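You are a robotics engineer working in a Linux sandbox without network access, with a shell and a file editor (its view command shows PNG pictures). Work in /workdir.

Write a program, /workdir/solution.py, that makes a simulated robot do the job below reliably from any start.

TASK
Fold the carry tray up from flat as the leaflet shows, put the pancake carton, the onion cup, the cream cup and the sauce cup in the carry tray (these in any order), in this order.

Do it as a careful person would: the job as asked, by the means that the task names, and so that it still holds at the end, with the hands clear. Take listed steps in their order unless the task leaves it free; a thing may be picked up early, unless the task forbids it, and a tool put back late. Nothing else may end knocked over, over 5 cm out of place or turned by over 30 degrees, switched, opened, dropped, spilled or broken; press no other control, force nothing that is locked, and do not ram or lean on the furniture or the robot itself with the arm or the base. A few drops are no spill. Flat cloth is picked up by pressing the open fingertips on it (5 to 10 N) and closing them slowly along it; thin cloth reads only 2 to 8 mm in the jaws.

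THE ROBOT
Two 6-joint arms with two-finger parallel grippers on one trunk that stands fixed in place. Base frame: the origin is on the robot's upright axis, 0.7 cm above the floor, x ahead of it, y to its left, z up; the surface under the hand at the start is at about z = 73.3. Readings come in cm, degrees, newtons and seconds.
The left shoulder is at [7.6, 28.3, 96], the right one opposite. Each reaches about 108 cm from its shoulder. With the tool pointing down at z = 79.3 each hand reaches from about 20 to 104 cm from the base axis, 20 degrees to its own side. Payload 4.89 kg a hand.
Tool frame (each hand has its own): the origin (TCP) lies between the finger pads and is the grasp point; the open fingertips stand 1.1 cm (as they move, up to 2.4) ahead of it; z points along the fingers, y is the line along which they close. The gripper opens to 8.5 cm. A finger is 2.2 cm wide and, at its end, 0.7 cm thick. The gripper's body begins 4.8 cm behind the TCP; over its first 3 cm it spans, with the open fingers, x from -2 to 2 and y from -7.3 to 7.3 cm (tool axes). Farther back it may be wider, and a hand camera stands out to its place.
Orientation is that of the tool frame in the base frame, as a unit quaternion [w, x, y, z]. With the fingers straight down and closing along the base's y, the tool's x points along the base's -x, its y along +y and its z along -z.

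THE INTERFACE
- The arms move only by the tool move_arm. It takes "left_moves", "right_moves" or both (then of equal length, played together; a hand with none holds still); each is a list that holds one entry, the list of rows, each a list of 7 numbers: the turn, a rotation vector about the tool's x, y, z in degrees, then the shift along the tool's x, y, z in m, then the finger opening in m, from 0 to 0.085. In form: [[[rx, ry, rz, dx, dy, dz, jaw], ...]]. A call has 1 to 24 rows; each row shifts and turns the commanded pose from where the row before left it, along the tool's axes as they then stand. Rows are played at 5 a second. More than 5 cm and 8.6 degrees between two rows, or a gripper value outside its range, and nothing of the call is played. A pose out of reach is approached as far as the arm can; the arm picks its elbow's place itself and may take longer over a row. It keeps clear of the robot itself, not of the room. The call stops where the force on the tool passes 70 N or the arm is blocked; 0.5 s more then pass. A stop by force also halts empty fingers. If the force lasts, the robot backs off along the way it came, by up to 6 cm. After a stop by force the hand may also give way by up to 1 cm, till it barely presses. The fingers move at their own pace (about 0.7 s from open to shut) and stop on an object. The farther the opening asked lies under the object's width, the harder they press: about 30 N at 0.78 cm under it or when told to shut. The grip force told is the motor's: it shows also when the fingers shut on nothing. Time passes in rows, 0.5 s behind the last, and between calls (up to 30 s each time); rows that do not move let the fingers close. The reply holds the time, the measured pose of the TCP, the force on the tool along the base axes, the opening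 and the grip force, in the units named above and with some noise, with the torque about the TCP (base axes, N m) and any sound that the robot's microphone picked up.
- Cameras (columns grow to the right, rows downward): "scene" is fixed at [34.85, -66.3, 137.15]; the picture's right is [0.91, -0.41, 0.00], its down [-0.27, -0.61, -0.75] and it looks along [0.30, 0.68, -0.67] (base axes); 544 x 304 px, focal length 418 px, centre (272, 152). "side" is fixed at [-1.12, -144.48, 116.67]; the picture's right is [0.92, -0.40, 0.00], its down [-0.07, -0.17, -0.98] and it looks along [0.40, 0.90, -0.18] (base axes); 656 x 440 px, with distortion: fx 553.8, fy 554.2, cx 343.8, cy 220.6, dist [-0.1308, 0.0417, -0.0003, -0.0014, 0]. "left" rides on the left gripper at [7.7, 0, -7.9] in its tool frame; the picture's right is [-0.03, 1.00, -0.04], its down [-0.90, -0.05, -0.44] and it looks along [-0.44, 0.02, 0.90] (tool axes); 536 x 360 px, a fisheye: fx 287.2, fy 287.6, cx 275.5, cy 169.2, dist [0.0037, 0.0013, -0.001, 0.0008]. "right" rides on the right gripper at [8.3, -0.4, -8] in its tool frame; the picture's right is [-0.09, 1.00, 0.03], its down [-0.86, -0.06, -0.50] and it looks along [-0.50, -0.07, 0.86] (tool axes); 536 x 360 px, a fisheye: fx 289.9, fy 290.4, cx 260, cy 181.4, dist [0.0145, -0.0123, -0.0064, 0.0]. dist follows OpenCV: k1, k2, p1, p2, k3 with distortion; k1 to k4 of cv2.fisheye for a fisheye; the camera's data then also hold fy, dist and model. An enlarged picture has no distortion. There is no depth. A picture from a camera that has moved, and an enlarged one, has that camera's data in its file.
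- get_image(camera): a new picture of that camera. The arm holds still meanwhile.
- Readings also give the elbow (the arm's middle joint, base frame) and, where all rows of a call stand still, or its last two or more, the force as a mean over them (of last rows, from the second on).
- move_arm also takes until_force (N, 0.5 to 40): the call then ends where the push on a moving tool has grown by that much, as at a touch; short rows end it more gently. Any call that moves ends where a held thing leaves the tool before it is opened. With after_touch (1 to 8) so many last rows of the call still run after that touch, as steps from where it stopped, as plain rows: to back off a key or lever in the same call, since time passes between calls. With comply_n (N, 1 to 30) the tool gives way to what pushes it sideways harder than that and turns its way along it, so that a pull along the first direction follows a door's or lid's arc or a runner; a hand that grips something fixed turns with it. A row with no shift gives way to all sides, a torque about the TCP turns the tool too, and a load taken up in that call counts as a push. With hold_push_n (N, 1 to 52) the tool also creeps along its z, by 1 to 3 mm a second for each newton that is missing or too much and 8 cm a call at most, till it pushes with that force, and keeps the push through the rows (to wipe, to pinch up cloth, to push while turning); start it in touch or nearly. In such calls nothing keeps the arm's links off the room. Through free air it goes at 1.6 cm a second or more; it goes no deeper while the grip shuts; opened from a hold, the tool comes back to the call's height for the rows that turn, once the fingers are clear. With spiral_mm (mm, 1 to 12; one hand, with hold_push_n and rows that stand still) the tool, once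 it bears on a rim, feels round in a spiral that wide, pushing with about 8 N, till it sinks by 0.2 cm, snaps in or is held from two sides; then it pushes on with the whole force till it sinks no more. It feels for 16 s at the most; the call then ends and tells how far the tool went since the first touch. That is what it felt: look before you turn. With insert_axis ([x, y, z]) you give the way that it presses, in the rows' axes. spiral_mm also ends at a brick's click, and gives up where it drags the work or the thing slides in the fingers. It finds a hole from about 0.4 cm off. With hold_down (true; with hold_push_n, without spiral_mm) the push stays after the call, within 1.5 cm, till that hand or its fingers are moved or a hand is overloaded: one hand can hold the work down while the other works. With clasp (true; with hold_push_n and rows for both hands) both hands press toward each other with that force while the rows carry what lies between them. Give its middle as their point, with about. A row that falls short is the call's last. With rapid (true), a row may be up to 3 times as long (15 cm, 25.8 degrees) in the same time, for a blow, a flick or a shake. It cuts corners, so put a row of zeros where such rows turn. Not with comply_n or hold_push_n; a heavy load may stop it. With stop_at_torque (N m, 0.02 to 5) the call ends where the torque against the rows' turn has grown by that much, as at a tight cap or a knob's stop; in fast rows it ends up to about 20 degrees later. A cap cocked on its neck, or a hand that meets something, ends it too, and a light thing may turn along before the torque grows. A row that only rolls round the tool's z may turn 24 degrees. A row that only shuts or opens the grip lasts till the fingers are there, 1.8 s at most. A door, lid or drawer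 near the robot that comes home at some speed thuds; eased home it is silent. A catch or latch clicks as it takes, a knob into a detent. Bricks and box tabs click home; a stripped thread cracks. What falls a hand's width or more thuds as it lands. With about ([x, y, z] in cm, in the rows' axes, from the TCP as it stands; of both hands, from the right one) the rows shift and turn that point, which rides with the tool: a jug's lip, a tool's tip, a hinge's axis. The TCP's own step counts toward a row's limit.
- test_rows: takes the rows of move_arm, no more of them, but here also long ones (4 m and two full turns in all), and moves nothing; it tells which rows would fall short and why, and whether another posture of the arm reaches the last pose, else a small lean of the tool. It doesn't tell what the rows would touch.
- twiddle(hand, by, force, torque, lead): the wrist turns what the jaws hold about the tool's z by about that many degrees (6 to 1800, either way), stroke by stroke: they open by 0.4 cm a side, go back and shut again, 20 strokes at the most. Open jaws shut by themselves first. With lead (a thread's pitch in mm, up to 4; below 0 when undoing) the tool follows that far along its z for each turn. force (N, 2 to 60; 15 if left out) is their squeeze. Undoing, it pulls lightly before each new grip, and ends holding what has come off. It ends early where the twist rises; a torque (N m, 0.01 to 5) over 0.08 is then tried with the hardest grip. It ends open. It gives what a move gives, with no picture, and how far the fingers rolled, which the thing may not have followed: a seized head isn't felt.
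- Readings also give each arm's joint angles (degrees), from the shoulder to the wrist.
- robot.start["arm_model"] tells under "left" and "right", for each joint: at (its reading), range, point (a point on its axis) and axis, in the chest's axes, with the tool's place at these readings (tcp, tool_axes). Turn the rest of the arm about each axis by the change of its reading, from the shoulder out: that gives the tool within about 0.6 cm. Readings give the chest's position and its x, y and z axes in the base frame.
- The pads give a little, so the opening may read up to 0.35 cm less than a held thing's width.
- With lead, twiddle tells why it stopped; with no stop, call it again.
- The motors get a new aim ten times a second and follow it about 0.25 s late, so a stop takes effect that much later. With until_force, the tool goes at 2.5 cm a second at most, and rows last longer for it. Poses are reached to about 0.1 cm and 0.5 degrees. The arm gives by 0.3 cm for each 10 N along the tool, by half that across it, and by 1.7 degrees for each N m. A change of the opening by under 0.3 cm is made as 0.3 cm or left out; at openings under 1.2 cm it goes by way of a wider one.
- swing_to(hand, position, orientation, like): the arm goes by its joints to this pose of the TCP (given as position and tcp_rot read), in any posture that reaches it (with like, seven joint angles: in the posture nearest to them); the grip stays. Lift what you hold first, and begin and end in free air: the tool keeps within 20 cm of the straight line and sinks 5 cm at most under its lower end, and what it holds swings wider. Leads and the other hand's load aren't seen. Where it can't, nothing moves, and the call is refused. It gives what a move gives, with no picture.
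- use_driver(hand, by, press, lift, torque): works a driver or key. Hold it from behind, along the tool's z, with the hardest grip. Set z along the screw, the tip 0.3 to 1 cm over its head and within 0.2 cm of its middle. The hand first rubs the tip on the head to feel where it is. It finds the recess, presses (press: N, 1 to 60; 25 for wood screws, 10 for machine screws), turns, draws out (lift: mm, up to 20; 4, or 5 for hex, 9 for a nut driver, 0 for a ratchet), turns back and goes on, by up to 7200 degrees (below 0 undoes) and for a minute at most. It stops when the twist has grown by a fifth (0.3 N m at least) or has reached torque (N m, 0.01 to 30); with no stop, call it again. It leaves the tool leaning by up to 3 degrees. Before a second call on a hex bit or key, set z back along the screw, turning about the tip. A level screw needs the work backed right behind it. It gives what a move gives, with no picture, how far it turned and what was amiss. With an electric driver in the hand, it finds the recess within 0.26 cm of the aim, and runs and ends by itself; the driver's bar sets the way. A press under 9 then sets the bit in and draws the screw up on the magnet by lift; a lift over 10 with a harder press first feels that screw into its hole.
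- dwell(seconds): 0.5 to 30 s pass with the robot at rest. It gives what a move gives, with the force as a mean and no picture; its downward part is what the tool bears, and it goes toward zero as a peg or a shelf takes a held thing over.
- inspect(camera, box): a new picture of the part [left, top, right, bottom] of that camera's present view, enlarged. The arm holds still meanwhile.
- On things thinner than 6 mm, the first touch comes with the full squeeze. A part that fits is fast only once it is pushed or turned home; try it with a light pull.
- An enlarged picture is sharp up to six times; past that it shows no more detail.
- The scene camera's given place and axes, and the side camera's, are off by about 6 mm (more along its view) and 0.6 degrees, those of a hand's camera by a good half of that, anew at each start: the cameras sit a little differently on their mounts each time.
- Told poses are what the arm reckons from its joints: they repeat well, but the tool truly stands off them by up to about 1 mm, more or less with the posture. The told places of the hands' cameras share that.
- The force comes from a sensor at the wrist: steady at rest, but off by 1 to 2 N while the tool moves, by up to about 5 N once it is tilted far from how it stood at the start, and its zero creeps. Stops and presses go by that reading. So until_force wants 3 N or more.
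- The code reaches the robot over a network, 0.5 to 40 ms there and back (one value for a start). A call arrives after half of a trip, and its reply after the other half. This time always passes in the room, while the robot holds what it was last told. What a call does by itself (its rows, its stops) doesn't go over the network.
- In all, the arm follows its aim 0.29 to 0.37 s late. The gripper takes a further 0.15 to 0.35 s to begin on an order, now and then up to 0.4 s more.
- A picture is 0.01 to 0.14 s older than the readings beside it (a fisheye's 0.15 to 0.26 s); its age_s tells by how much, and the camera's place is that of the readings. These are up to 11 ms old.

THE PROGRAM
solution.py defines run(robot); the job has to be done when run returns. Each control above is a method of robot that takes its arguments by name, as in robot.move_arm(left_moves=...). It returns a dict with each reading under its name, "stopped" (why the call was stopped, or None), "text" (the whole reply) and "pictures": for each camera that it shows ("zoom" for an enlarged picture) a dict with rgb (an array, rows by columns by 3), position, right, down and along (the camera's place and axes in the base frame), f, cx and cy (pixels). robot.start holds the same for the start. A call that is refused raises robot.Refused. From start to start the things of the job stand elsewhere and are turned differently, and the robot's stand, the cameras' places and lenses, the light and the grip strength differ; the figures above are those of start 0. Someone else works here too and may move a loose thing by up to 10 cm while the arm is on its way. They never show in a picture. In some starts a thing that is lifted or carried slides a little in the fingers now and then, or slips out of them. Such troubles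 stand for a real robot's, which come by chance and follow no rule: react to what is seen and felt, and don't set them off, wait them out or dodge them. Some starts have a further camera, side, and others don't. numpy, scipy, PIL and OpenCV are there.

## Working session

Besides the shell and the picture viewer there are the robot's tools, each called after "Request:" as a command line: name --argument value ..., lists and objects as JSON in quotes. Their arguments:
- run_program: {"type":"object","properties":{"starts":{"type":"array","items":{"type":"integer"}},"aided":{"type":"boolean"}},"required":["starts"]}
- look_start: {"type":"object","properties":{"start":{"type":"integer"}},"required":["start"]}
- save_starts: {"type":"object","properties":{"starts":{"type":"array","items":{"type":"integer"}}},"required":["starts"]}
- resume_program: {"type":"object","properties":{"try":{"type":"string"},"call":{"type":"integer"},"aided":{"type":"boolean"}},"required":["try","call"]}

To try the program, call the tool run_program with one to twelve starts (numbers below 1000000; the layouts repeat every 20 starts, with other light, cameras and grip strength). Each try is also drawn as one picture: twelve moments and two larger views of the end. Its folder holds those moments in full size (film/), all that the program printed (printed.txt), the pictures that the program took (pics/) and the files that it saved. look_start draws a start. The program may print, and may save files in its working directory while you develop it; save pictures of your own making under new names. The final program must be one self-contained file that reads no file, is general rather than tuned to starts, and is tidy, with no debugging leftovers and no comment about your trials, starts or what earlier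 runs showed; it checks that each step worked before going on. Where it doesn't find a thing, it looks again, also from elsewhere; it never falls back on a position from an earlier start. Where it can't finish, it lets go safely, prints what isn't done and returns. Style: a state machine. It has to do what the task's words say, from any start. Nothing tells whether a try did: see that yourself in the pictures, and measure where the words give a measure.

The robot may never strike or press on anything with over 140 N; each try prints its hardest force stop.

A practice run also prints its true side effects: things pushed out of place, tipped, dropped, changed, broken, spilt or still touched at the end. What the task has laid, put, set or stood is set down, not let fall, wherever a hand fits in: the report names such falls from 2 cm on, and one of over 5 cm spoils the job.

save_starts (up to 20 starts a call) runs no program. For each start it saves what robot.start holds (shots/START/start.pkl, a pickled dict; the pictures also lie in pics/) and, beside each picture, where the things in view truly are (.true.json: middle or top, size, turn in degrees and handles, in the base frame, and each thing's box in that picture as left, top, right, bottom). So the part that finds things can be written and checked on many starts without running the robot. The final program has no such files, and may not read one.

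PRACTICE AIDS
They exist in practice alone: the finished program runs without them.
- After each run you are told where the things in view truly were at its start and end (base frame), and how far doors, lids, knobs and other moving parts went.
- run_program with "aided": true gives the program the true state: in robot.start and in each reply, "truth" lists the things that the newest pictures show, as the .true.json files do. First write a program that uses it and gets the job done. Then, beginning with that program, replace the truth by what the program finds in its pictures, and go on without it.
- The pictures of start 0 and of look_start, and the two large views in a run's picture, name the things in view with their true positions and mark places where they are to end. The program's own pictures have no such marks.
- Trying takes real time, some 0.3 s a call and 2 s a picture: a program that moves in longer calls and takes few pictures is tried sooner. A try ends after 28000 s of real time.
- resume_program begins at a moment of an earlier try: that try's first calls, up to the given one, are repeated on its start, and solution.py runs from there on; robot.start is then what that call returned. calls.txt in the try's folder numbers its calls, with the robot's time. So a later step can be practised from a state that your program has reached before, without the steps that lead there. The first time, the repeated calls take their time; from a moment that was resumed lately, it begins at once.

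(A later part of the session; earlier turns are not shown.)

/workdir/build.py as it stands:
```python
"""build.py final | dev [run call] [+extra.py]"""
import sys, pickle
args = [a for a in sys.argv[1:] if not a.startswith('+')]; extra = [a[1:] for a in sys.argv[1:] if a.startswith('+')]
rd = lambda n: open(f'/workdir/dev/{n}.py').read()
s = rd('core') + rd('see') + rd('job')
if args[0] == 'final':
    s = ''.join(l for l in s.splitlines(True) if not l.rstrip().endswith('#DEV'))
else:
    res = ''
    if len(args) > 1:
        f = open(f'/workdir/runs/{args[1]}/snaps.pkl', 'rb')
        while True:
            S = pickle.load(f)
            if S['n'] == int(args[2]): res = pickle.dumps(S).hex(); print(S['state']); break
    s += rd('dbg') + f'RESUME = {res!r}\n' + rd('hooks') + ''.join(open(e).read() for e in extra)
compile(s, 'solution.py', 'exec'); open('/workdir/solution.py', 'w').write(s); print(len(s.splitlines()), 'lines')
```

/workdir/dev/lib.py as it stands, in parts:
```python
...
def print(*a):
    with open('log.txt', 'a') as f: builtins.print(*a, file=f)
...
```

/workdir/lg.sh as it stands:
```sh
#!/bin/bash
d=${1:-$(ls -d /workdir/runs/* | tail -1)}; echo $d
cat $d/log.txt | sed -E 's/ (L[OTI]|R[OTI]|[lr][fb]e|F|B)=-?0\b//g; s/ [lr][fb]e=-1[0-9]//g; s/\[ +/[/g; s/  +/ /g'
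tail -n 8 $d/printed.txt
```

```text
start 108: the program ran to its end; ended at 715 s after 295 calls; force stops 0; side effects: none; picture: runs/043_start108/film.png
truly, at the start (base frame, cm): carry tray middle [49.7, -3.2, 74.0], turned -120.0 degrees; pancake carton middle [48.4, 21.8, 75.9], turned -38.0 degrees; carry tray inside top [50.1, -3.4, 74.1], turned -120.0 degrees; onion cup middle [61.9, 23.0, 75.6], turned -100.0 degrees; cream cup middle [47.8, -43.0, 75.6], turned -71.0 degrees; sauce cup middle [58.2, -41.9, 75.6], turned -110.0 degrees; carry tray left front ear middle [47.9, 13.1, 74.0], turned to 0.0 degrees (shut 90.0, open 0.0); carry tray left inner wall middle [59.2, 13.0, 74.0], turned to 0.0 degrees (shut 90.0, open 0.0); carry tray left wall top middle [57.7, 10.5, 74.0], turned to 0.0 degrees (shut 90.0, open 0.0); carry tray left outer wall middle [56.3, 7.9, 74.0], turned to 0.0 degrees (shut 90.0, open 0.0); carry tray left back ear middle [64.9, 3.2, 74.0], turned to 0.0 degrees (shut 90.0, open 0.0); carry tray front wall middle [41.1, 1.8, 74.0], turned to 0.0 degrees (shut 90.0, open 0.0); carry tray right back ear middle [51.6, -19.6, 74.0], turned to 0.0 degrees (shut 90.0, open 0.0); carry tray right inner wall middle [40.3, -19.5, 74.0], turned to 0.0 degrees (shut 90.0, open 0.0); carry tray right wall top middle [41.7, -17.0, 74.0], turned to 0.0 degrees (shut 90.0, open 0.0); carry tray back wall middle [58.3, -8.3, 74.0], turned to 0.0 degrees (shut 90.0, open 0.0)
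truly, at the end (base frame, cm): carry tray middle [49.6, -3.4, 74.0], turned -119.0 degrees; pancake carton middle [46.2, -4.6, 76.2], turned -119.0 degrees; carry tray inside top [49.9, -3.6, 74.1], turned -119.0 degrees; onion cup middle [50.1, 2.2, 75.9], turned -175.0 degrees; cream cup middle [54.5, -1.8, 75.9], turned -116.0 degrees; sauce cup middle [50.8, -8.1, 75.9], turned -155.0 degrees; carry tray right wall top middle [44.8, -12.1, 79.2], turned to 93.9 degrees (shut 90.0, open 0.0); carry tray left wall top middle [54.4, 5.4, 79.2], turned to 93.4 degrees (shut 90.0, open 0.0); carry tray right outer wall middle [44.6, -12.4, 76.6], turned to 89.5 degrees (shut 90.0, open 0.0); carry tray left outer wall middle [54.6, 5.6, 76.6], turned to 89.5 degrees (shut 90.0, open 0.0); carry tray right front ear middle [41.2, -10.1, 76.5], turned to 89.6 degrees (shut 90.0, open 0.0); carry tray right inner wall middle [45.0, -11.8, 76.6], turned to 85.4 degrees (shut 90.0, open 0.0); carry tray left front ear middle [50.8, 7.3, 76.5], turned to 89.6 degrees (shut 90.0, open 0.0); carry tray left inner wall middle [54.2, 5.0, 76.6], turned to 85.8 degrees (shut 90.0, open 0.0); carry tray right back ear middle [48.3, -14.0, 76.5], turned to 89.6 degrees (shut 90.0, open 0.0); carry tray left back ear middle [58.0, 3.4, 76.5], turned to 89.6 degrees (shut 90.0, open 0.0)
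truly, parts that move: carry tray left front ear turns from 90 (shut) to 0 (open) degrees: 0 at the start, -26.1 to 141.6 on the way, 89.6 at the end; carry tray left inner wall turns from 90 (shut) to 0 (open) degrees: 0 at the start, 0 to 140.8 on the way, 85.8 at the end; carry tray left wall top turns from 90 (shut) to 0 (open) degrees: 0 at the start, 0 to 95.1 on the way, 93.4 at the end; carry tray left outer wall turns from 90 (shut) to 0 (open) degrees: 0 at the start, 0 to 90.6 on the way, 89.5 at the end; carry tray left back ear turns from 90 (shut) to 0 (open) degrees: 0 at the start, -27.9 to 146 on the way, 89.6 at the end; carry tray front wall turns from 90 (shut) to 0 (open) degrees: 0 at the start, 0 to 145.5 on the way, 89.3 at the end; carry tray right back ear turns from 90 (shut) to 0 (open) degrees: 0 at the start, -27.9 to 143.3 on the way, 89.6 at the end; carry tray right inner wall turns from 90 (shut) to 0 (open) degrees: 0 at the start, 0 to 132.8 on the way, 85.4 at the end

start 109: the program ran to its end; ended at 730 s after 294 calls; force stops 0; side effects: none; picture: runs/043_start109/film.png
truly, at the start (base frame, cm): carry tray middle [54.8, -11.9, 74.3], turned -105.0 degrees; pancake carton middle [54.0, 19.1, 76.2], turned -153.0 degrees; carry tray inside top [55.2, -12.0, 74.4], turned -105.0 degrees; onion cup middle [64.7, 21.3, 75.7], turned -110.0 degrees; cream cup middle [40.9, -41.5, 75.7], turned -97.0 degrees; sauce cup middle [57.1, -42.5, 75.7], turned -120.0 degrees; carry tray right back ear middle [61.2, -27.1, 74.3], turned to 0.0 degrees (shut 90.0, open 0.0); carry tray right inner wall middle [50.3, -29.5, 74.3], turned to 0.0 degrees (shut 90.0, open 0.0); carry tray right wall top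 middle [51.0, -26.8, 74.3], turned to 0.0 degrees (shut 90.0, open 0.0); carry tray right outer wall middle [51.7, -24.1, 74.3], turned to 0.0 degrees (shut 90.0, open 0.0); carry tray left inner wall middle [59.4, 5.7, 74.3], turned to 0.0 degrees (shut 90.0, open 0.0); leaflet middle [81.6, -15.6, 87.4], turned -110.0 degrees; carry tray back wall middle [64.6, -14.4, 74.3], turned to 0.0 degrees (shut 90.0, open 0.0); carry tray left front ear middle [48.5, 3.2, 74.3], turned to 0.0 degrees (shut 90.0, open 0.0); carry tray left wall top middle [58.7, 3.0, 74.3], turned to 0.0 degrees (shut 90.0, open 0.0); carry tray right front ear middle [41.9, -22.1, 74.3], turned to 0.0 degrees (shut 90.0, open 0.0)
truly, at the end (base frame, cm): carry tray middle [54.6, -12.0, 74.3], turned -103.0 degrees; pancake carton middle [51.6, -14.0, 76.5], turned 77.0 degrees; carry tray inside top [55.0, -12.1, 74.4], turned -103.0 degrees; onion cup middle [53.5, -6.6, 76.0], turned 169.0 degrees; cream cup middle [58.9, -9.2, 76.0], turned -133.0 degrees; sauce cup middle [57.7, -16.0, 76.0], turned -157.0 degrees; carry tray right wall top middle [52.5, -21.4, 79.3], turned to 93.8 degrees (shut 90.0, open 0.0); carry tray left wall top middle [56.8, -2.5, 79.3], turned to 93.7 degrees (shut 90.0, open 0.0); carry tray right outer wall middle [52.4, -21.8, 76.8], turned to 89.4 degrees (shut 90.0, open 0.0); carry tray left outer wall middle [56.9, -2.2, 76.8], turned to 89.4 degrees (shut 90.0, open 0.0); carry tray right front ear middle [48.3, -20.5, 76.7], turned to 89.6 degrees (shut 90.0, open 0.0); carry tray right inner wall middle [52.5, -21.1, 76.8], turned to 85.4 degrees (shut 90.0, open 0.0); carry tray left front ear middle [52.7, -1.5, 76.7], turned to 89.6 degrees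 (shut 90.0, open 0.0); carry tray left inner wall middle [56.8, -2.9, 76.8], turned to 85.4 degrees (shut 90.0, open 0.0); carry tray right back ear middle [56.6, -22.4, 76.7], turned to 89.6 degrees (shut 90.0, open 0.0); carry tray left back ear middle [60.9, -3.5, 76.7], turned to 89.6 degrees (shut 90.0, open 0.0)
truly, parts that move: carry tray right back ear turns from 90 (shut) to 0 (open) degrees: 0 at the start, -25.8 to 144.2 on the way, 89.6 at the end; carry tray right inner wall turns from 90 (shut) to 0 (open) degrees: 0 at the start, 0 to 136.8 on the way, 85.4 at the end; carry tray right wall top turns from 90 (shut) to 0 (open) degrees: 0 at the start, -0.9 to 95.2 on the way, 93.8 at the end; carry tray right outer wall turns from 90 (shut) to 0 (open) degrees: 0 at the start, -0.1 to 90.6 on the way, 89.4 at the end; carry tray left inner wall turns from 90 (shut) to 0 (open) degrees: 0 at the start, 0 to 140 on the way, 85.4 at the end; carry tray back wall turns from 90 (shut) to 0 (open) degrees: 0 at the start, 0 to 145.3 on the way, 89.3 at the end; carry tray left front ear turns from 90 (shut) to 0 (open) degrees: 0 at the start, -24.4 to 143 on the way, 89.6 at the end; carry tray left wall top turns from 90 (shut) to 0 (open) degrees: 0 at the start, 0 to 95.2 on the way, 93.7 at the end

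start 113: the program ran to its end; ended at 728 s after 304 calls; force stops 0; side effects: none; picture: runs/043_start113/film.png
truly, at the start (base frame, cm): carry tray middle [63.7, -4.8, 73.4], turned -80.0 degrees; pancake carton middle [65.5, 26.7, 75.4], turned -98.0 degrees; carry tray inside top [64.1, -4.8, 73.5], turned -80.0 degrees; onion cup middle [78.0, 24.5, 74.9], turned -120.0 degrees; cream cup middle [54.1, -32.3, 74.9], turned -136.0 degrees; sauce cup middle [67.3, -34.5, 74.9], turned -126.0 degrees; carry tray left inner wall middle [60.7, 12.9, 73.4], turned to 0.0 degrees (shut 90.0, open 0.0); carry tray left wall top middle [61.2, 10.2, 73.4], turned to 0.0 degrees (shut 90.0, open 0.0); carry tray left front ear middle [52.1, 6.3, 73.4], turned to 0.0 degrees (shut 90.0, open 0.0); carry tray left outer wall middle [61.6, 7.5, 73.4], turned to 0.0 degrees (shut 90.0, open 0.0); carry tray left back ear middle [71.1, 9.5, 73.4], turned to 0.0 degrees (shut 90.0, open 0.0); carry tray right inner wall middle [66.7, -22.6, 73.4], turned to 0.0 degrees (shut 90.0, open 0.0); carry tray right wall top middle [66.3, -19.9, 73.4], turned to 0.0 degrees (shut 90.0, open 0.0); carry tray front wall middle [54.1, -6.5, 73.4], turned to 0.0 degrees (shut 90.0, open 0.0); carry tray right outer wall middle [65.8, -17.1, 73.4], turned to 0.0 degrees (shut 90.0, open 0.0); carry tray right back ear middle [75.4, -15.9, 73.4], turned to 0.0 degrees (shut 90.0, open 0.0)
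truly, at the end (base frame, cm): carry tray middle [63.5, -4.8, 73.4], turned -82.0 degrees; pancake carton middle [61.5, -7.9, 75.7], turned -82.0 degrees; carry tray inside top [63.9, -4.8, 73.5], turned -82.0 degrees; onion cup middle [60.5, -0.3, 75.2], turned -176.0 degrees; cream cup middle [66.7, -0.7, 75.2], turned -162.0 degrees; sauce cup middle [67.9, -8.0, 75.2], turned -148.0 degrees; carry tray right wall top middle [64.8, -14.5, 78.3], turned to 93.5 degrees (shut 90.0, open 0.0); carry tray left wall top middle [62.2, 4.8, 78.3], turned to 93.8 degrees (shut 90.0, open 0.0); carry tray right outer wall middle [64.8, -14.8, 75.9], turned to 89.4 degrees (shut 90.0, open 0.0); carry tray left outer wall middle [62.2, 5.1, 75.9], turned to 89.4 degrees (shut 90.0, open 0.0); carry tray right front ear middle [60.7, -15.0, 75.8], turned to 89.6 degrees (shut 90.0, open 0.0); carry tray left front ear middle [58.2, 4.2, 75.8], turned to 89.6 degrees (shut 90.0, open 0.0); carry tray right inner wall middle [64.7, -14.1, 75.8], turned to 85.6 degrees (shut 90.0, open 0.0); carry tray left inner wall middle [62.3, 4.4, 75.8], turned to 85.3 degrees (shut 90.0, open 0.0); carry tray right back ear middle [68.8, -13.9, 75.8], turned to 89.6 degrees (shut 90.0, open 0.0); carry tray left back ear middle [66.3, 5.3, 75.8], turned to 89.6 degrees (shut 90.0, open 0.0)
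truly, parts that move: carry tray left inner wall turns from 90 (shut) to 0 (open) degrees: 0 at the start, 0 to 132.6 on the way, 85.3 at the end; carry tray left wall top turns from 90 (shut) to 0 (open) degrees: 0 at the start, 0 to 95.2 on the way, 93.8 at the end; carry tray left front ear turns from 90 (shut) to 0 (open) degrees: 0 at the start, -27.5 to 144.4 on the way, 89.6 at the end; carry tray left outer wall turns from 90 (shut) to 0 (open) degrees: 0 at the start, -0.1 to 90.5 on the way, 89.4 at the end; carry tray left back ear turns from 90 (shut) to 0 (open) degrees: 0 at the start, -24.1 to 143.2 on the way, 89.6 at the end; carry tray right inner wall turns from 90 (shut) to 0 (open) degrees: 0 at the start, 0 to 137.1 on the way, 85.6 at the end; carry tray right wall top turns from 90 (shut) to 0 (open) degrees: 0 at the start, 0 to 95.2 on the way, 93.5 at the end; carry tray front wall turns from 90 (shut) to 0 (open) degrees: 0 at the start, 0 to 145.9 on the way, 89.3 at the end

start 115: the program ran to its end; ended at 827 s after 347 calls; force stops 0; side effects: none; picture: runs/043_start115/film.png
truly, at the start (base frame, cm): carry tray middle [59.0, -6.3, 74.0], turned -107.0 degrees; pancake carton middle [48.2, 26.0, 75.9], turned 160.0 degrees; carry tray inside top [59.5, -6.4, 74.1], turned -107.0 degrees; onion cup middle [70.1, 25.9, 75.5], turned -107.0 degrees; cream cup middle [45.5, -30.3, 75.5], turned -139.0 degrees; sauce cup middle [56.1, -33.3, 75.5], turned -101.0 degrees; carry tray left front ear middle [52.5, 8.7, 74.0], turned to 0.0 degrees (shut 90.0, open 0.0); carry tray right inner wall middle [54.0, -23.2, 74.0], turned to 0.0 degrees (shut 90.0, open 0.0); carry tray right wall top middle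 [54.8, -20.4, 74.0], turned to 0.0 degrees (shut 90.0, open 0.0); carry tray right outer wall middle [55.7, -17.6, 74.0], turned to 0.0 degrees (shut 90.0, open 0.0); carry tray left inner wall middle [64.1, 10.6, 74.0], turned to 0.0 degrees (shut 90.0, open 0.0); carry tray left wall top middle [63.3, 7.8, 74.0], turned to 0.0 degrees (shut 90.0, open 0.0); carry tray right back ear middle [65.6, -21.3, 74.0], turned to 0.0 degrees (shut 90.0, open 0.0); carry tray left outer wall middle [62.4, 5.0, 74.0], turned to 0.0 degrees (shut 90.0, open 0.0); carry tray right front ear middle [45.3, -15.3, 74.0], turned to 0.0 degrees (shut 90.0, open 0.0); carry tray front wall middle [48.7, -3.2, 74.0], turned to 0.0 degrees (shut 90.0, open 0.0)
truly, at the end (base frame, cm): carry tray middle [59.7, -2.9, 74.0], turned -114.0 degrees; pancake carton middle [56.3, -4.2, 76.2], turned 66.0 degrees; carry tray inside top [60.1, -3.1, 74.1], turned -114.0 degrees; onion cup middle [59.4, 2.6, 75.8], turned -179.0 degrees; cream cup middle [64.6, -0.8, 75.8], turned 179.0 degrees; sauce cup middle [61.5, -7.4, 75.8], turned -144.0 degrees; carry tray right wall top middle [56.1, -11.1, 79.1], turned to 93.5 degrees (shut 90.0, open 0.0); carry tray left wall top middle [63.4, 5.2, 79.1], turned to 93.4 degrees (shut 90.0, open 0.0); carry tray right outer wall middle [55.9, -11.4, 76.6], turned to 89.5 degrees (shut 90.0, open 0.0); carry tray right front ear middle [51.9, -9.2, 76.5], turned to 89.7 degrees (shut 90.0, open 0.0); carry tray left outer wall middle [63.5, 5.5, 76.6], turned to 89.5 degrees (shut 90.0, open 0.0); carry tray right inner wall middle [56.2, -10.7, 76.6], turned to 85.7 degrees (shut 90.0, open 0.0); carry tray left front ear middle [59.2, 7.0,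 76.5], turned to 89.7 degrees (shut 90.0, open 0.0); carry tray left inner wall middle [63.2, 4.8, 76.6], turned to 85.8 degrees (shut 90.0, open 0.0); carry tray right back ear middle [60.2, -12.9, 76.5], turned to 89.7 degrees (shut 90.0, open 0.0); carry tray left back ear middle [67.5, 3.3, 76.5], turned to 89.7 degrees (shut 90.0, open 0.0)
truly, parts that move: carry tray left front ear turns from 90 (shut) to 0 (open) degrees: 0 at the start, -27.1 to 141.6 on the way, 89.7 at the end; carry tray right inner wall turns from 90 (shut) to 0 (open) degrees: 0 at the start, 0 to 132.2 on the way, 85.7 at the end; carry tray right wall top turns from 90 (shut) to 0 (open) degrees: 0 at the start, 0 to 95.1 on the way, 93.5 at the end; carry tray right outer wall turns from 90 (shut) to 0 (open) degrees: 0 at the start, 0 to 90.5 on the way, 89.5 at the end; carry tray left inner wall turns from 90 (shut) to 0 (open) degrees: 0 at the start, 0 to 138.4 on the way, 85.8 at the end; carry tray left wall top turns from 90 (shut) to 0 (open) degrees: 0 at the start, 0 to 95.1 on the way, 93.4 at the end; carry tray right back ear turns from 90 (shut) to 0 (open) degrees: 0 at the start, -27.9 to 143.6 on the way, 89.7 at the end; carry tray left outer wall turns from 90 (shut) to 0 (open) degrees: 0 at the start, -0.1 to 90.6 on the way, 89.5 at the end
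ROLL_END: the tabs of an end wall are not in

start 117: the program ran to its end; ended at 769 s after 326 calls; force stops 0; side effects: none; picture: runs/043_start117/film.png
truly, at the start (base frame, cm): carry tray middle [56.4, 2.4, 75.1], turned -108.0 degrees; pancake carton middle [53.7, 31.5, 77.0], turned 143.0 degrees; carry tray inside top [56.8, 2.3, 75.2], turned -108.0 degrees; onion cup middle [68.2, 32.9, 76.7], turned -66.0 degrees; cream cup middle [57.3, -33.2, 76.7], turned -117.0 degrees; sauce cup middle [73.6, -31.6, 76.7], turned -52.0 degrees; carry tray left front ear middle [50.9, 18.1, 75.1], turned to 0.0 degrees (shut 90.0, open 0.0); carry tray left inner wall middle [61.9, 19.5, 75.1], turned to 0.0 degrees (shut 90.0, open 0.0); carry tray left wall top middle [61.1, 17.0, 75.1], turned to 0.0 degrees (shut 90.0, open 0.0); carry tray left outer wall middle [60.3, 14.4, 75.1], turned to 0.0 degrees (shut 90.0, open 0.0); carry tray right inner wall middle [51.0, -14.7, 75.1], turned to 0.0 degrees (shut 90.0, open 0.0); carry tray right wall top middle [51.8, -12.1, 75.1], turned to 0.0 degrees (shut 90.0, open 0.0); carry tray right outer wall middle [52.6, -9.5, 75.1], turned to 0.0 degrees (shut 90.0, open 0.0); carry tray right back ear middle [61.9, -13.2, 75.1], turned to 0.0 degrees (shut 90.0, open 0.0); carry tray front wall middle [46.8, 5.5, 75.1], turned to 0.0 degrees (shut 90.0, open 0.0); carry tray right front ear middle [42.9, -7.1, 75.1], turned to 0.0 degrees (shut 90.0, open 0.0)
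truly, at the end (base frame, cm): carry tray middle [56.2, 2.2, 75.1], turned -107.0 degrees; pancake carton middle [52.7, 0.2, 77.3], turned 74.0 degrees; carry tray inside top [56.6, 2.1, 75.2], turned -107.0 degrees; onion cup middle [54.9, 7.9, 77.0], turned -134.0 degrees; cream cup middle [60.5, 5.1, 77.0], turned -154.0 degrees; sauce cup middle [58.6, -2.2, 77.0], turned -94.0 degrees; carry tray right wall top middle [53.4, -7.2, 79.8], turned to 94.2 degrees (shut 90.0, open 0.0); carry tray left wall top middle [58.9, 11.7, 79.9], turned to 93.3 degrees (shut 90.0, open 0.0); carry tray right outer wall middle [53.3, -7.5, 77.5], turned to 89.4 degrees (shut 90.0, open 0.0); carry tray right front ear middle [49.2, -5.9, 77.4], turned to 89.6 degrees (shut 90.0, open 0.0); carry tray left outer wall middle [59.0, 12.0, 77.5], turned to 89.4 degrees (shut 90.0, open 0.0); carry tray right inner wall middle [53.5, -6.8, 77.5], turned to 85.0 degrees (shut 90.0, open 0.0); carry tray left front ear middle [54.8, 12.9, 77.4], turned to 89.6 degrees (shut 90.0, open 0.0); carry tray right back ear middle [57.5, -8.4, 77.4], turned to 89.6 degrees (shut 90.0, open 0.0); carry tray left inner wall middle [58.8, 11.3, 77.5], turned to 85.9 degrees (shut 90.0, open 0.0); carry tray left back ear middle [63.1, 10.4, 77.4], turned to 89.6 degrees (shut 90.0, open 0.0)
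truly, parts that move: carry tray left front ear turns from 90 (shut) to 0 (open) degrees: 0 at the start, -23.4 to 143.8 on the way, 89.6 at the end; carry tray left inner wall turns from 90 (shut) to 0 (open) degrees: 0 at the start, 0 to 140 on the way, 85.9 at the end; carry tray left wall top turns from 90 (shut) to 0 (open) degrees: 0 at the start, 0 to 95.2 on the way, 93.3 at the end; carry tray left outer wall turns from 90 (shut) to 0 (open) degrees: 0 at the start, -0.1 to 90.6 on the way, 89.4 at the end; carry tray right inner wall turns from 90 (shut) to 0 (open) degrees: 0 at the start, 0 to 132.6 on the way, 85 at the end; carry tray right wall top turns from 90 (shut) to 0 (open) degrees: 0 at the start, 0 to 95.1 on the way, 94.2 at the end; carry tray right outer wall turns from 90 (shut) to 0 (open) degrees: 0 at the start, 0 to 90.6 on the way, 89.4 at the end; carry tray right back ear turns from 90 (shut) to 0 (open) degrees: 0 at the start, -25.7 to 143.5 on the way, 89.6 at the end

start 119: the program ran to its end; ended at 761 s after 315 calls; force stops 0; side effects: none; picture: runs/043_start119/film.png
truly, at the start (base frame, cm): carry tray middle [48.6, -8.5, 74.1], turned 91.0 degrees; pancake carton middle [44.3, 30.7, 75.8], turned -107.0 degrees; carry tray inside top [48.2, -8.5, 74.3], turned 91.0 degrees; onion cup middle [54.9, 30.3, 75.6], turned -60.0 degrees; cream cup middle [49.6, -33.6, 75.6], turned -95.0 degrees; sauce cup middle [59.0, -29.8, 75.6], turned -111.0 degrees; carry tray left inner wall middle [48.9, -26.5, 74.1], turned to 0.0 degrees (shut 90.0, open 0.0); carry tray left wall top middle [48.9, -23.8, 74.1], turned to 0.0 degrees (shut 90.0, open 0.0); carry tray left outer wall middle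 [48.8, -21.0, 74.1], turned to 0.0 degrees (shut 90.0, open 0.0); carry tray left front ear middle [58.6, -21.3, 74.1], turned to 0.0 degrees (shut 90.0, open 0.0); carry tray left back ear middle [39.0, -21.6, 74.1], turned to 0.0 degrees (shut 90.0, open 0.0); carry tray front wall middle [58.5, -8.4, 74.1], turned to 0.0 degrees (shut 90.0, open 0.0); carry tray back wall middle [38.7, -8.7, 74.1], turned to 0.0 degrees (shut 90.0, open 0.0); leaflet middle [78.3, -3.1, 87.2], turned -76.0 degrees; carry tray right front ear middle [58.2, 4.6, 74.1], turned to 0.0 degrees (shut 90.0, open 0.0); carry tray right inner wall middle [48.4, 9.5, 74.1], turned to 0.0 degrees (shut 90.0, open 0.0)
truly, at the end (base frame, cm): carry tray middle [48.6, -8.5, 74.1], turned 89.0 degrees; pancake carton middle [46.2, -11.3, 76.1], turned -91.0 degrees; carry tray inside top [48.2, -8.5, 74.3], turned 89.0 degrees; onion cup middle [46.4, -3.4, 75.9], turned -119.0 degrees; cream cup middle [52.4, -4.9, 75.9], turned -121.0 degrees; sauce cup middle [52.4, -12.2, 75.9], turned -142.0 degrees; carry tray left wall top middle [48.4, -18.1, 79.0], turned to 93.4 degrees (shut 90.0, open 0.0); carry tray right wall top middle [48.8, 1.2, 79.0], turned to 94.1 degrees (shut 90.0, open 0.0); carry tray left outer wall middle [48.4, -18.5, 76.6], turned to 89.4 degrees (shut 90.0, open 0.0); carry tray right outer wall middle [48.8, 1.5, 76.6], turned to 89.4 degrees (shut 90.0, open 0.0); carry tray left back ear middle [44.3, -18.1, 76.5], turned to 89.6 degrees (shut 90.0, open 0.0); carry tray right back ear middle [44.6, 1.3, 76.5], turned to 89.6 degrees (shut 90.0, open 0.0); carry tray left inner wall middle [48.4, -17.8, 76.6], turned to 85.7 degrees (shut 90.0, open 0.0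); carry tray right inner wall middle [48.8, 0.8, 76.6], turned to 85.1 degrees (shut 90.0, open 0.0); carry tray right front ear middle [52.9, 1.1, 76.5], turned to 89.6 degrees (shut 90.0, open 0.0); carry tray left front ear middle [52.6, -18.2, 76.5], turned to 89.6 degrees (shut 90.0, open 0.0)
truly, parts that move: carry tray left inner wall turns from 90 (shut) to 0 (open) degrees: 0 at the start, 0 to 141 on the way, 85.7 at the end; carry tray left wall top turns from 90 (shut) to 0 (open) degrees: 0 at the start, 0 to 95.2 on the way, 93.4 at the end; carry tray left outer wall turns from 90 (shut) to 0 (open) degrees: 0 at the start, -0.1 to 90.6 on the way, 89.4 at the end; carry tray left front ear turns from 90 (shut) to 0 (open) degrees: 0 at the start, -24.9 to 144.3 on the way, 89.6 at the end; carry tray left back ear turns from 90 (shut) to 0 (open) degrees: 0 at the start, -27.2 to 143.6 on the way, 89.6 at the end; carry tray front wall turns from 90 (shut) to 0 (open) degrees: 0 at the start, 0 to 145.1 on the way, 89.4 at the end; carry tray back wall turns from 90 (shut) to 0 (open) degrees: 0 at the start, 0 to 145.8 on the way, 89.4 at the end; carry tray right front ear turns from 90 (shut) to 0 (open) degrees: 0 at the start, -24.9 to 143.7 on the way, 89.6 at the end
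```

View /workdir/runs/043_start115/film.png

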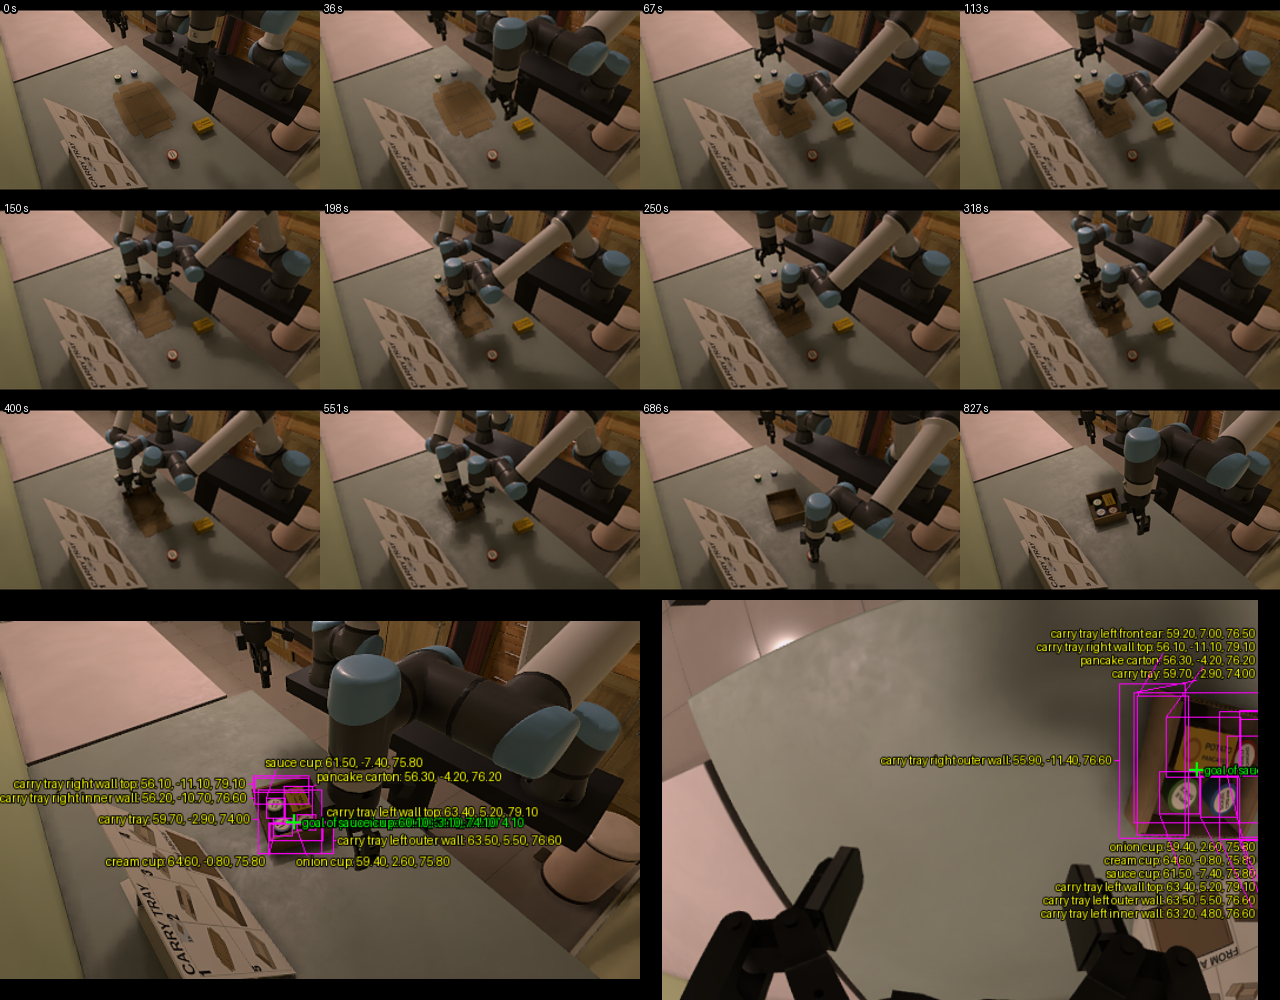

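```bash
cd /workdir && cat > tmp/ends.py <<'EOF'
import sys, glob
from PIL import Image, ImageDraw
ds = sorted(glob.glob(f'/workdir/runs/{sys.argv[1]}_*')); W, H = 400, 270
sheet = Image.new('RGB', (4 * W, H * ((len(ds) + 3) // 4)))
for i, d in enumerate(ds):
    im = Image.open(sorted(glob.glob(d + '/pics/*.png'))[-1]).convert('RGB').resize((W, H)); ImageDraw.Draw(im).text((4, 4), d.split('/')[-1], fill='yellow')
    sheet.paste(im, (i % 4 * W, i // 4 * H))
sheet.save(f'/workdir/tmp/ends_{sys.argv[1]}.png')
EOF
python3 tmp/ends.py 043; ls runs/043_start115/pics | grep png | tr '\n' ' '; echo; sed -n '125,215p' runs/043_start115/calls.txt | cut -c1-110 | head -n 8
```

```text
000_left.png 000_right.png 000_scene.png 000_side.png 002_left.png 004_right.png 012_left.png 015_left.png 017_left.png 021_right.png 024_right.png 026_right.png 036_right.png 055_right.png 059_left.png 066_left.png 083_left.png 088_left.png 101_left.png 104_right.png 111_right.png 114_right.png 126_right.png 128_right.png 143_right.png 153_right.png 186_right.png 187_left.png 193_left.png 207_left.png 217_left.png 248_left.png 255_left.png 258_left.png 264_left.png 293_left.png 296_left.png 300_right.png 304_left.png 307_left.png 309_left.png 311_left.png 321_left.png 326_left.png 329_left.png 331_left.png 333_left.png 343_left.png 348_left.png 352_right.png 354_right.png 357_right.png 366_right.png 371_right.png 374_right.png 376_right.png 378_right.png 388_right.png 393_right.png 
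125 363.0 s move_arm
126 368.5 s move_arm
127 372.3 s move_arm
128 374.6 s move_arm
129 376.6 s move_arm
130 379.6 s move_arm
131 381.9 s move_arm
132 384.8 s move_arm
```

View /workdir/tmp/ends_043.png

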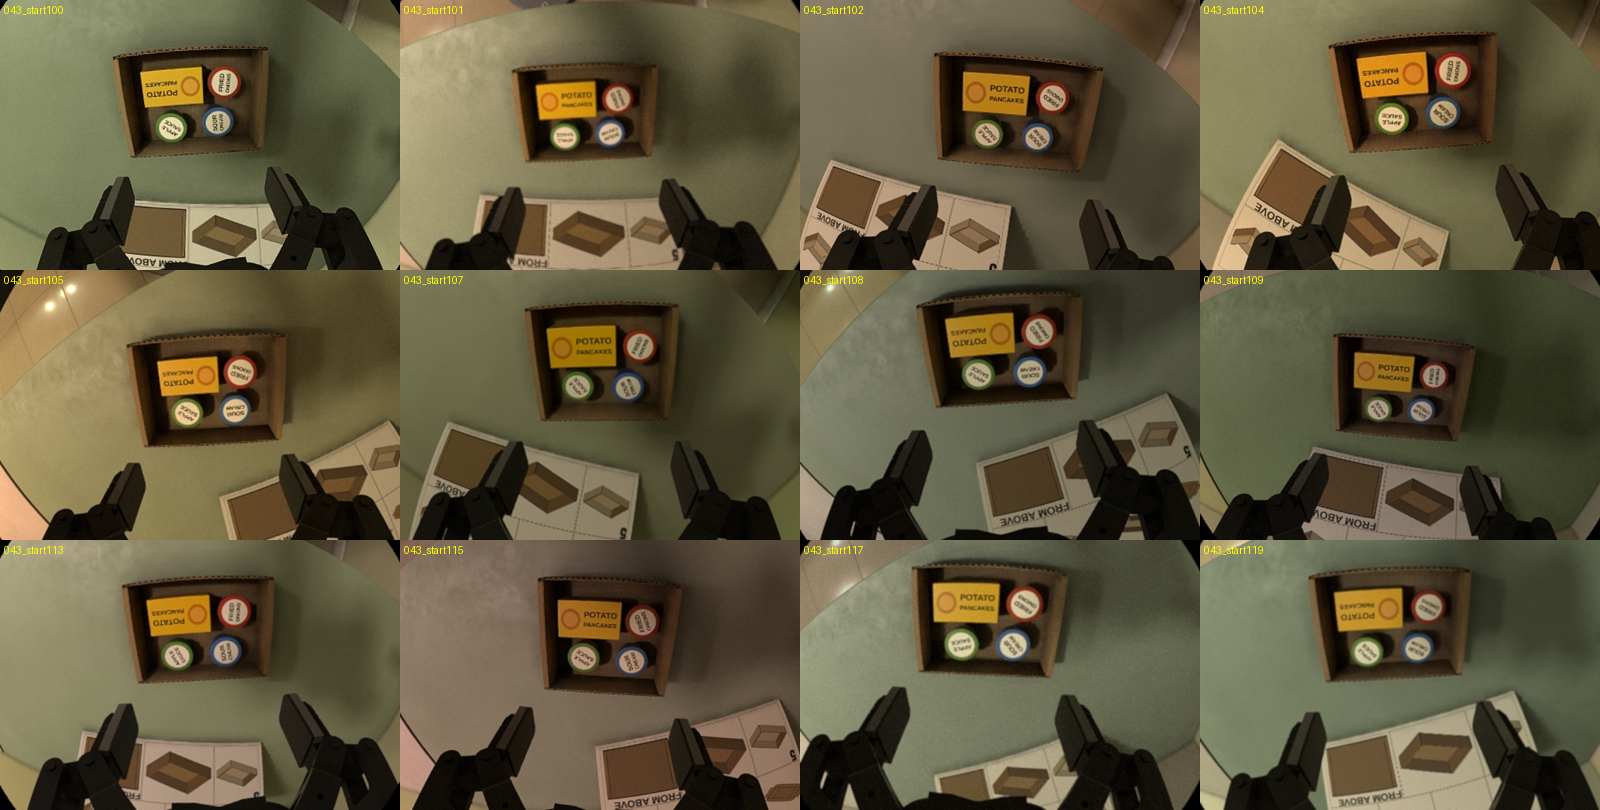

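```bash
cd /workdir && python3 - <<'EOF'
from PIL import Image, ImageDraw
names = ['207_left','217_left','248_left','258_left','264_left','293_left']
sheet = Image.new('RGB', (3*536, 720))
for i, n in enumerate(names):
    im = Image.open(f'runs/043_start115/pics/{n}.png').convert('RGB').resize((536,360)).point(lambda v: min(255, int(v*1.7))); ImageDraw.Draw(im).text((4,4), n, fill='yellow'); sheet.paste(im, (i%3*536, i//3*360))
sheet.save('tmp/s115.png')
EOF
python3 build.py dev
```

```text
1304 lines
```

View /workdir/tmp/s115.png

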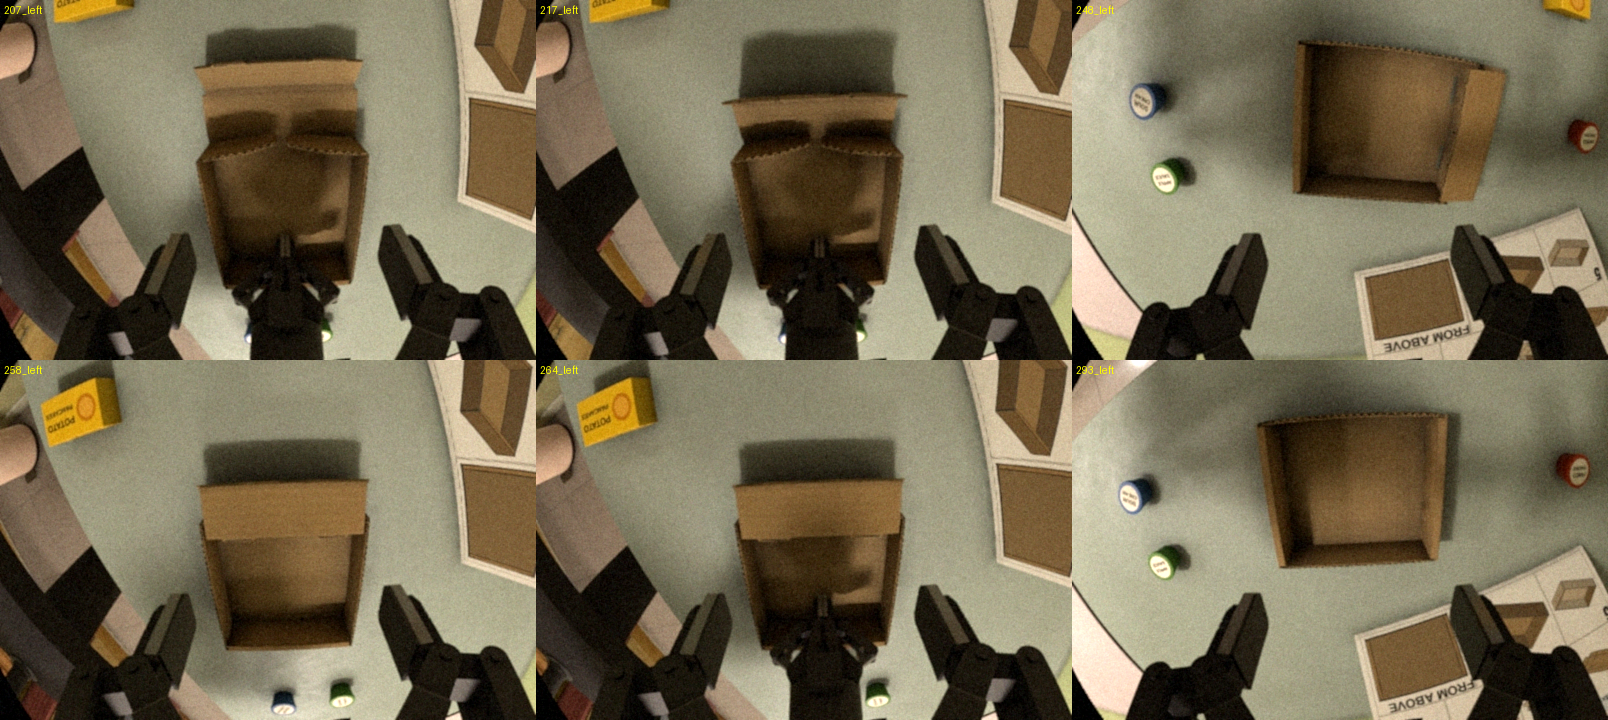

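Request:
run_program --starts '[115]' --aided true

```text
start 115: the program ran to its end; ended at 732 s after 304 calls; force stops 0; side effects: none; picture: runs/044_start115/film.png
truly, at the start (base frame, cm): carry tray middle [59.0, -6.3, 74.0], turned -107.0 degrees; pancake carton middle [48.2, 26.0, 75.9], turned 160.0 degrees; carry tray inside top [59.5, -6.4, 74.1], turned -107.0 degrees; onion cup middle [70.1, 25.9, 75.5], turned -107.0 degrees; cream cup middle [45.5, -30.3, 75.5], turned -139.0 degrees; sauce cup middle [56.1, -33.3, 75.5], turned -101.0 degrees; carry tray left front ear middle [52.5, 8.7, 74.0], turned to 0.0 degrees (shut 90.0, open 0.0); carry tray right inner wall middle [54.0, -23.2, 74.0], turned to 0.0 degrees (shut 90.0, open 0.0); carry tray right wall top middle [54.8, -20.4, 74.0], turned to 0.0 degrees (shut 90.0, open 0.0); carry tray right outer wall middle [55.7, -17.6, 74.0], turned to 0.0 degrees (shut 90.0, open 0.0); carry tray left inner wall middle [64.1, 10.6, 74.0], turned to 0.0 degrees (shut 90.0, open 0.0); carry tray left wall top middle [63.3, 7.8, 74.0], turned to 0.0 degrees (shut 90.0, open 0.0); carry tray right back ear middle [65.6, -21.3, 74.0], turned to 0.0 degrees (shut 90.0, open 0.0); carry tray left outer wall middle [62.4, 5.0, 74.0], turned to 0.0 degrees (shut 90.0, open 0.0); carry tray right front ear middle [45.3, -15.3, 74.0], turned to 0.0 degrees (shut 90.0, open 0.0); carry tray front wall middle [48.7, -3.2, 74.0], turned to 0.0 degrees (shut 90.0, open 0.0)
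truly, at the end (base frame, cm): carry tray middle [58.9, -6.1, 74.0], turned -107.0 degrees; pancake carton middle [55.6, -8.0, 76.2], turned 73.0 degrees; carry tray inside top [59.3, -6.3, 74.1], turned -107.0 degrees; onion cup middle [57.8, -0.8, 75.8], turned -175.0 degrees; cream cup middle [63.4, -3.5, 75.8], turned -177.0 degrees; sauce cup middle [61.4, -10.5, 75.8], turned -139.0 degrees; carry tray right wall top middle [56.3, -14.6, 79.1], turned to 93.4 degrees (shut 90.0, open 0.0); carry tray left wall top middle [61.5, 2.4, 79.1], turned to 93.3 degrees (shut 90.0, open 0.0); carry tray right outer wall middle [56.2, -15.0, 76.6], turned to 89.5 degrees (shut 90.0, open 0.0); carry tray right front ear middle [51.9, -13.3, 76.5], turned to 89.7 degrees (shut 90.0, open 0.0); carry tray left outer wall middle [61.6, 2.7, 76.6], turned to 89.5 degrees (shut 90.0, open 0.0); carry tray right inner wall middle [56.4, -14.3, 76.6], turned to 85.8 degrees (shut 90.0, open 0.0); carry tray left front ear middle [57.1, 3.7, 76.5], turned to 89.7 degrees (shut 90.0, open 0.0); carry tray left inner wall middle [61.4, 2.0, 76.6], turned to 85.9 degrees (shut 90.0, open 0.0); carry tray right back ear middle [60.6, -16.0, 76.5], turned to 89.7 degrees (shut 90.0, open 0.0); carry tray left back ear middle [65.9, 1.1, 76.5], turned to 89.7 degrees (shut 90.0, open 0.0)
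truly, parts that move: carry tray left front ear turns from 90 (shut) to 0 (open) degrees: 0 at the start, -27.9 to 140.4 on the way, 89.7 at the end; carry tray right inner wall turns from 90 (shut) to 0 (open) degrees: 0 at the start, 0 to 132.4 on the way, 85.8 at the end; carry tray right wall top turns from 90 (shut) to 0 (open) degrees: 0 at the start, -0.4 to 95.1 on the way, 93.4 at the end; carry tray right outer wall turns from 90 (shut) to 0 (open) degrees: 0 at the start, 0 to 90.6 on the way, 89.5 at the end; carry tray left inner wall turns from 90 (shut) to 0 (open) degrees: 0 at the start, 0 to 137.2 on the way, 85.9 at the end; carry tray left wall top turns from 90 (shut) to 0 (open) degrees: 0 at the start, 0 to 95 on the way, 93.3 at the end; carry tray right back ear turns from 90 (shut) to 0 (open) degrees: 0 at the start, -27.9 to 143.6 on the way, 89.7 at the end; carry tray left outer wall turns from 90 (shut) to 0 (open) degrees: 0 at the start, -0.1 to 90.7 on the way, 89.5 at the end
```

```bash
cd /workdir && sed -n '176,215p' runs/043_start115/calls.txt | cut -c1-120; ./lg.sh runs/044_start115 | awk '/STATE roll_end/{n++} n==2' | head -n 28 | cut -c1-170; ls runs/043_start115
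```

```text
176 493.3 s move_arm
177 495.9 s move_arm
178 499.8 s move_arm
179 499.8 s get_image
180 502.2 s move_arm
181 506.6 s move_arm
182 510.9 s move_arm
183 516.3 s move_arm
184 520.1 s move_arm
185 522.4 s move_arm
186 524.4 s move_arm
187 526.3 s move_arm
188 528.9 s move_arm
189 531.1 s move_arm
190 532.5 s move_arm
191 534.6 s move_arm
192 537.5 s move_arm
193 537.5 s test_rows
194 540.9 s move_arm
195 543.4 s move_arm
196 545.1 s move_arm
197 547.4 s move_arm
198 549.1 s move_arm
199 550.7 s move_arm
200 552.1 s move_arm
201 553.8 s move_arm
202 556.3 s dwell
203 558.7 s move_arm
204 560.6 s move_arm
205 563.9 s move_arm
206 567.8 s move_arm
207 570.2 s move_arm
208 570.2 s get_image
209 572.2 s move_arm
210 573.5 s move_arm
211 574.7 s move_arm
212 576.0 s move_arm
213 577.8 s move_arm
214 579.6 s move_arm
215 579.6 s get_image
== STATE roll_end call 178
503 r #179 hold>brace [-0.18 -5.03 0.49] F [-1.2 0.3 29.8] 
511 l #181 roll_end [-4.31 11.01 3.88] F [1.5 2. 0.8] lfe=89 LO=84 
517 l #182 roll_end [-4.28 13.21 3.61] F [0.9 0.9 0.8] w 4.32 0.0 
521 l #183 roll_end [-4.29 7.73 5.34] F [2.5 -0.9 -0.1] w 4.37 0.0 LT=6 LI=81 
523 l #184 roll_end [-4.29 8.64 3.4 ] F [0.5 -2.1 5.1] w 4.39 2.0 lbe=89 LT=10 LI=124 
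525 l #185 roll_end [-4.3 8. 3.41] F [0.3 -1.9 3.6] w 2.97 4.3 LO=87 LT=6 LI=130 
526 l #186 roll_end [-4.29 8.07 3.11] F [1.8 -2. 2.1] w 2.37 1.0 LO=89 LT=8 LI=137 stopped in row 3 (left hand): the held thing left the tool; the comman
529 l #187 roll_end [-4.23 8.13 1.94] F [1. -5.5 7.7] w 2.16 2.5 LO=91 LT=20 
532 l #188 roll_end [-4.27 8.49 1.48] F [0.7 -7.3 7.6] w 1.52 1.5 LT=44 LI=126 stopped in row 8 (left hand): the held thing left the tool; the comman
533 l #189 roll_end [-4.25 8.49 1.43] F [-0.1 -3.4 3.9] w 1.52 1.4 
536 l #190 roll_end [-4.26 8.62 1.21] F [1.4 -7.4 2.1] w 1.13 3.8 LT=53 LI=123 stopped in row 8 (left hand): the held thing left the tool; the comman
537 l #191 roll_end [-4.26 8.72 1.15] F [2.9 -7.1 0.1] w 0.97 8.7 LT=58 
540 r #192 let_go [-0.41 -5.16 2.76] F [-0.8 -0.1 1.1] LI=120 T=(58.7, -6.1, -107.0) 
543 r #194 press_tabs [4.36 8.58 6.74] F [1.3 -2.7 3.1] T=(58.8, -6.1, -107.0) 
545 r #195 press_tabs [4.27 8.73 5.79] F [-2.7 -1.7 12.6] LT=60 T=(58.7, -6.1, -107.0) 
547 r #196 press [4.29 8.74 5.77] F [-3.9 -1.9 19.3] T=(58.8, -6.1, -107.0) 
548 r #197 press [4.3 8.77 5.76] F [-5.2 -2.3 27.5] LT=62 LI=118 
550 r #198 press [4.32 8.69 5.57] F [-4.7 -3. 31.3] LT=80 LI=100 heard: click, click 
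552 l #199 press_tabs [-4.33 8.93 1.21] F [1.3 0.3 -0.7] w 2.0 0.1 LT=91 LI=89 
553 r #200 press [4.36 8.73 5.41] F [-6. -3.9 33.5] LT=95 LI=85 T=(58.9, -6.1, -107.0) 
556 r #201 press_tabs [4.4 8.74 5.39] F [-5.5 -3.5 33.4] 
558 r #202 press_tabs [4.34 8.59 8.66] F [1.6 -1.9 -0.2] 
560 r #203 press_tabs [-0.04 -3.91 9.91] F [-0.8 -0.4 1.6] 
562 l #204 roll_end [-4.28 8.96 8.16] F [-0.1 -0.3 -0.3] w 2.0 0.1 
 SEE v27 roll_end>overview q0.98 err [-0.1 0.19 -0.01] -0.5 LO=90/90 LT=92/95 LI=88/86
== STATE fetch call 207
 ITEM v28 seek onion q1.00 [1.08 33.75] err [-0.07 0.08] dw -0.05 dh 0.20 tilt 0
calls.txt
film
film.png
pics
printed.txt
solution.py
```

```bash
cd /workdir && cat > solution.py <<'EOF'
def run(robot):
    r = robot.start
    for h in ('left', 'right'):
        print(h, r[h + '_position'], r[h + '_contact_force'], r[h + '_gripper_width'], r[h + '_grip_force'], r.get('stopped'))
    T = {}
    for cam in ('left', 'right', 'scene'):
        for x in robot.get_image(camera=cam).get('truth') or []: T[x['name']] = x
    print({k[11:]: v['now'] for k, v in T.items() if 'now' in v and 'left' in k}, T['carry tray']['centre'], T['carry tray']['yaw'], T['carry tray'].get('tilt'))
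EOF
```

```text
(no output)
```

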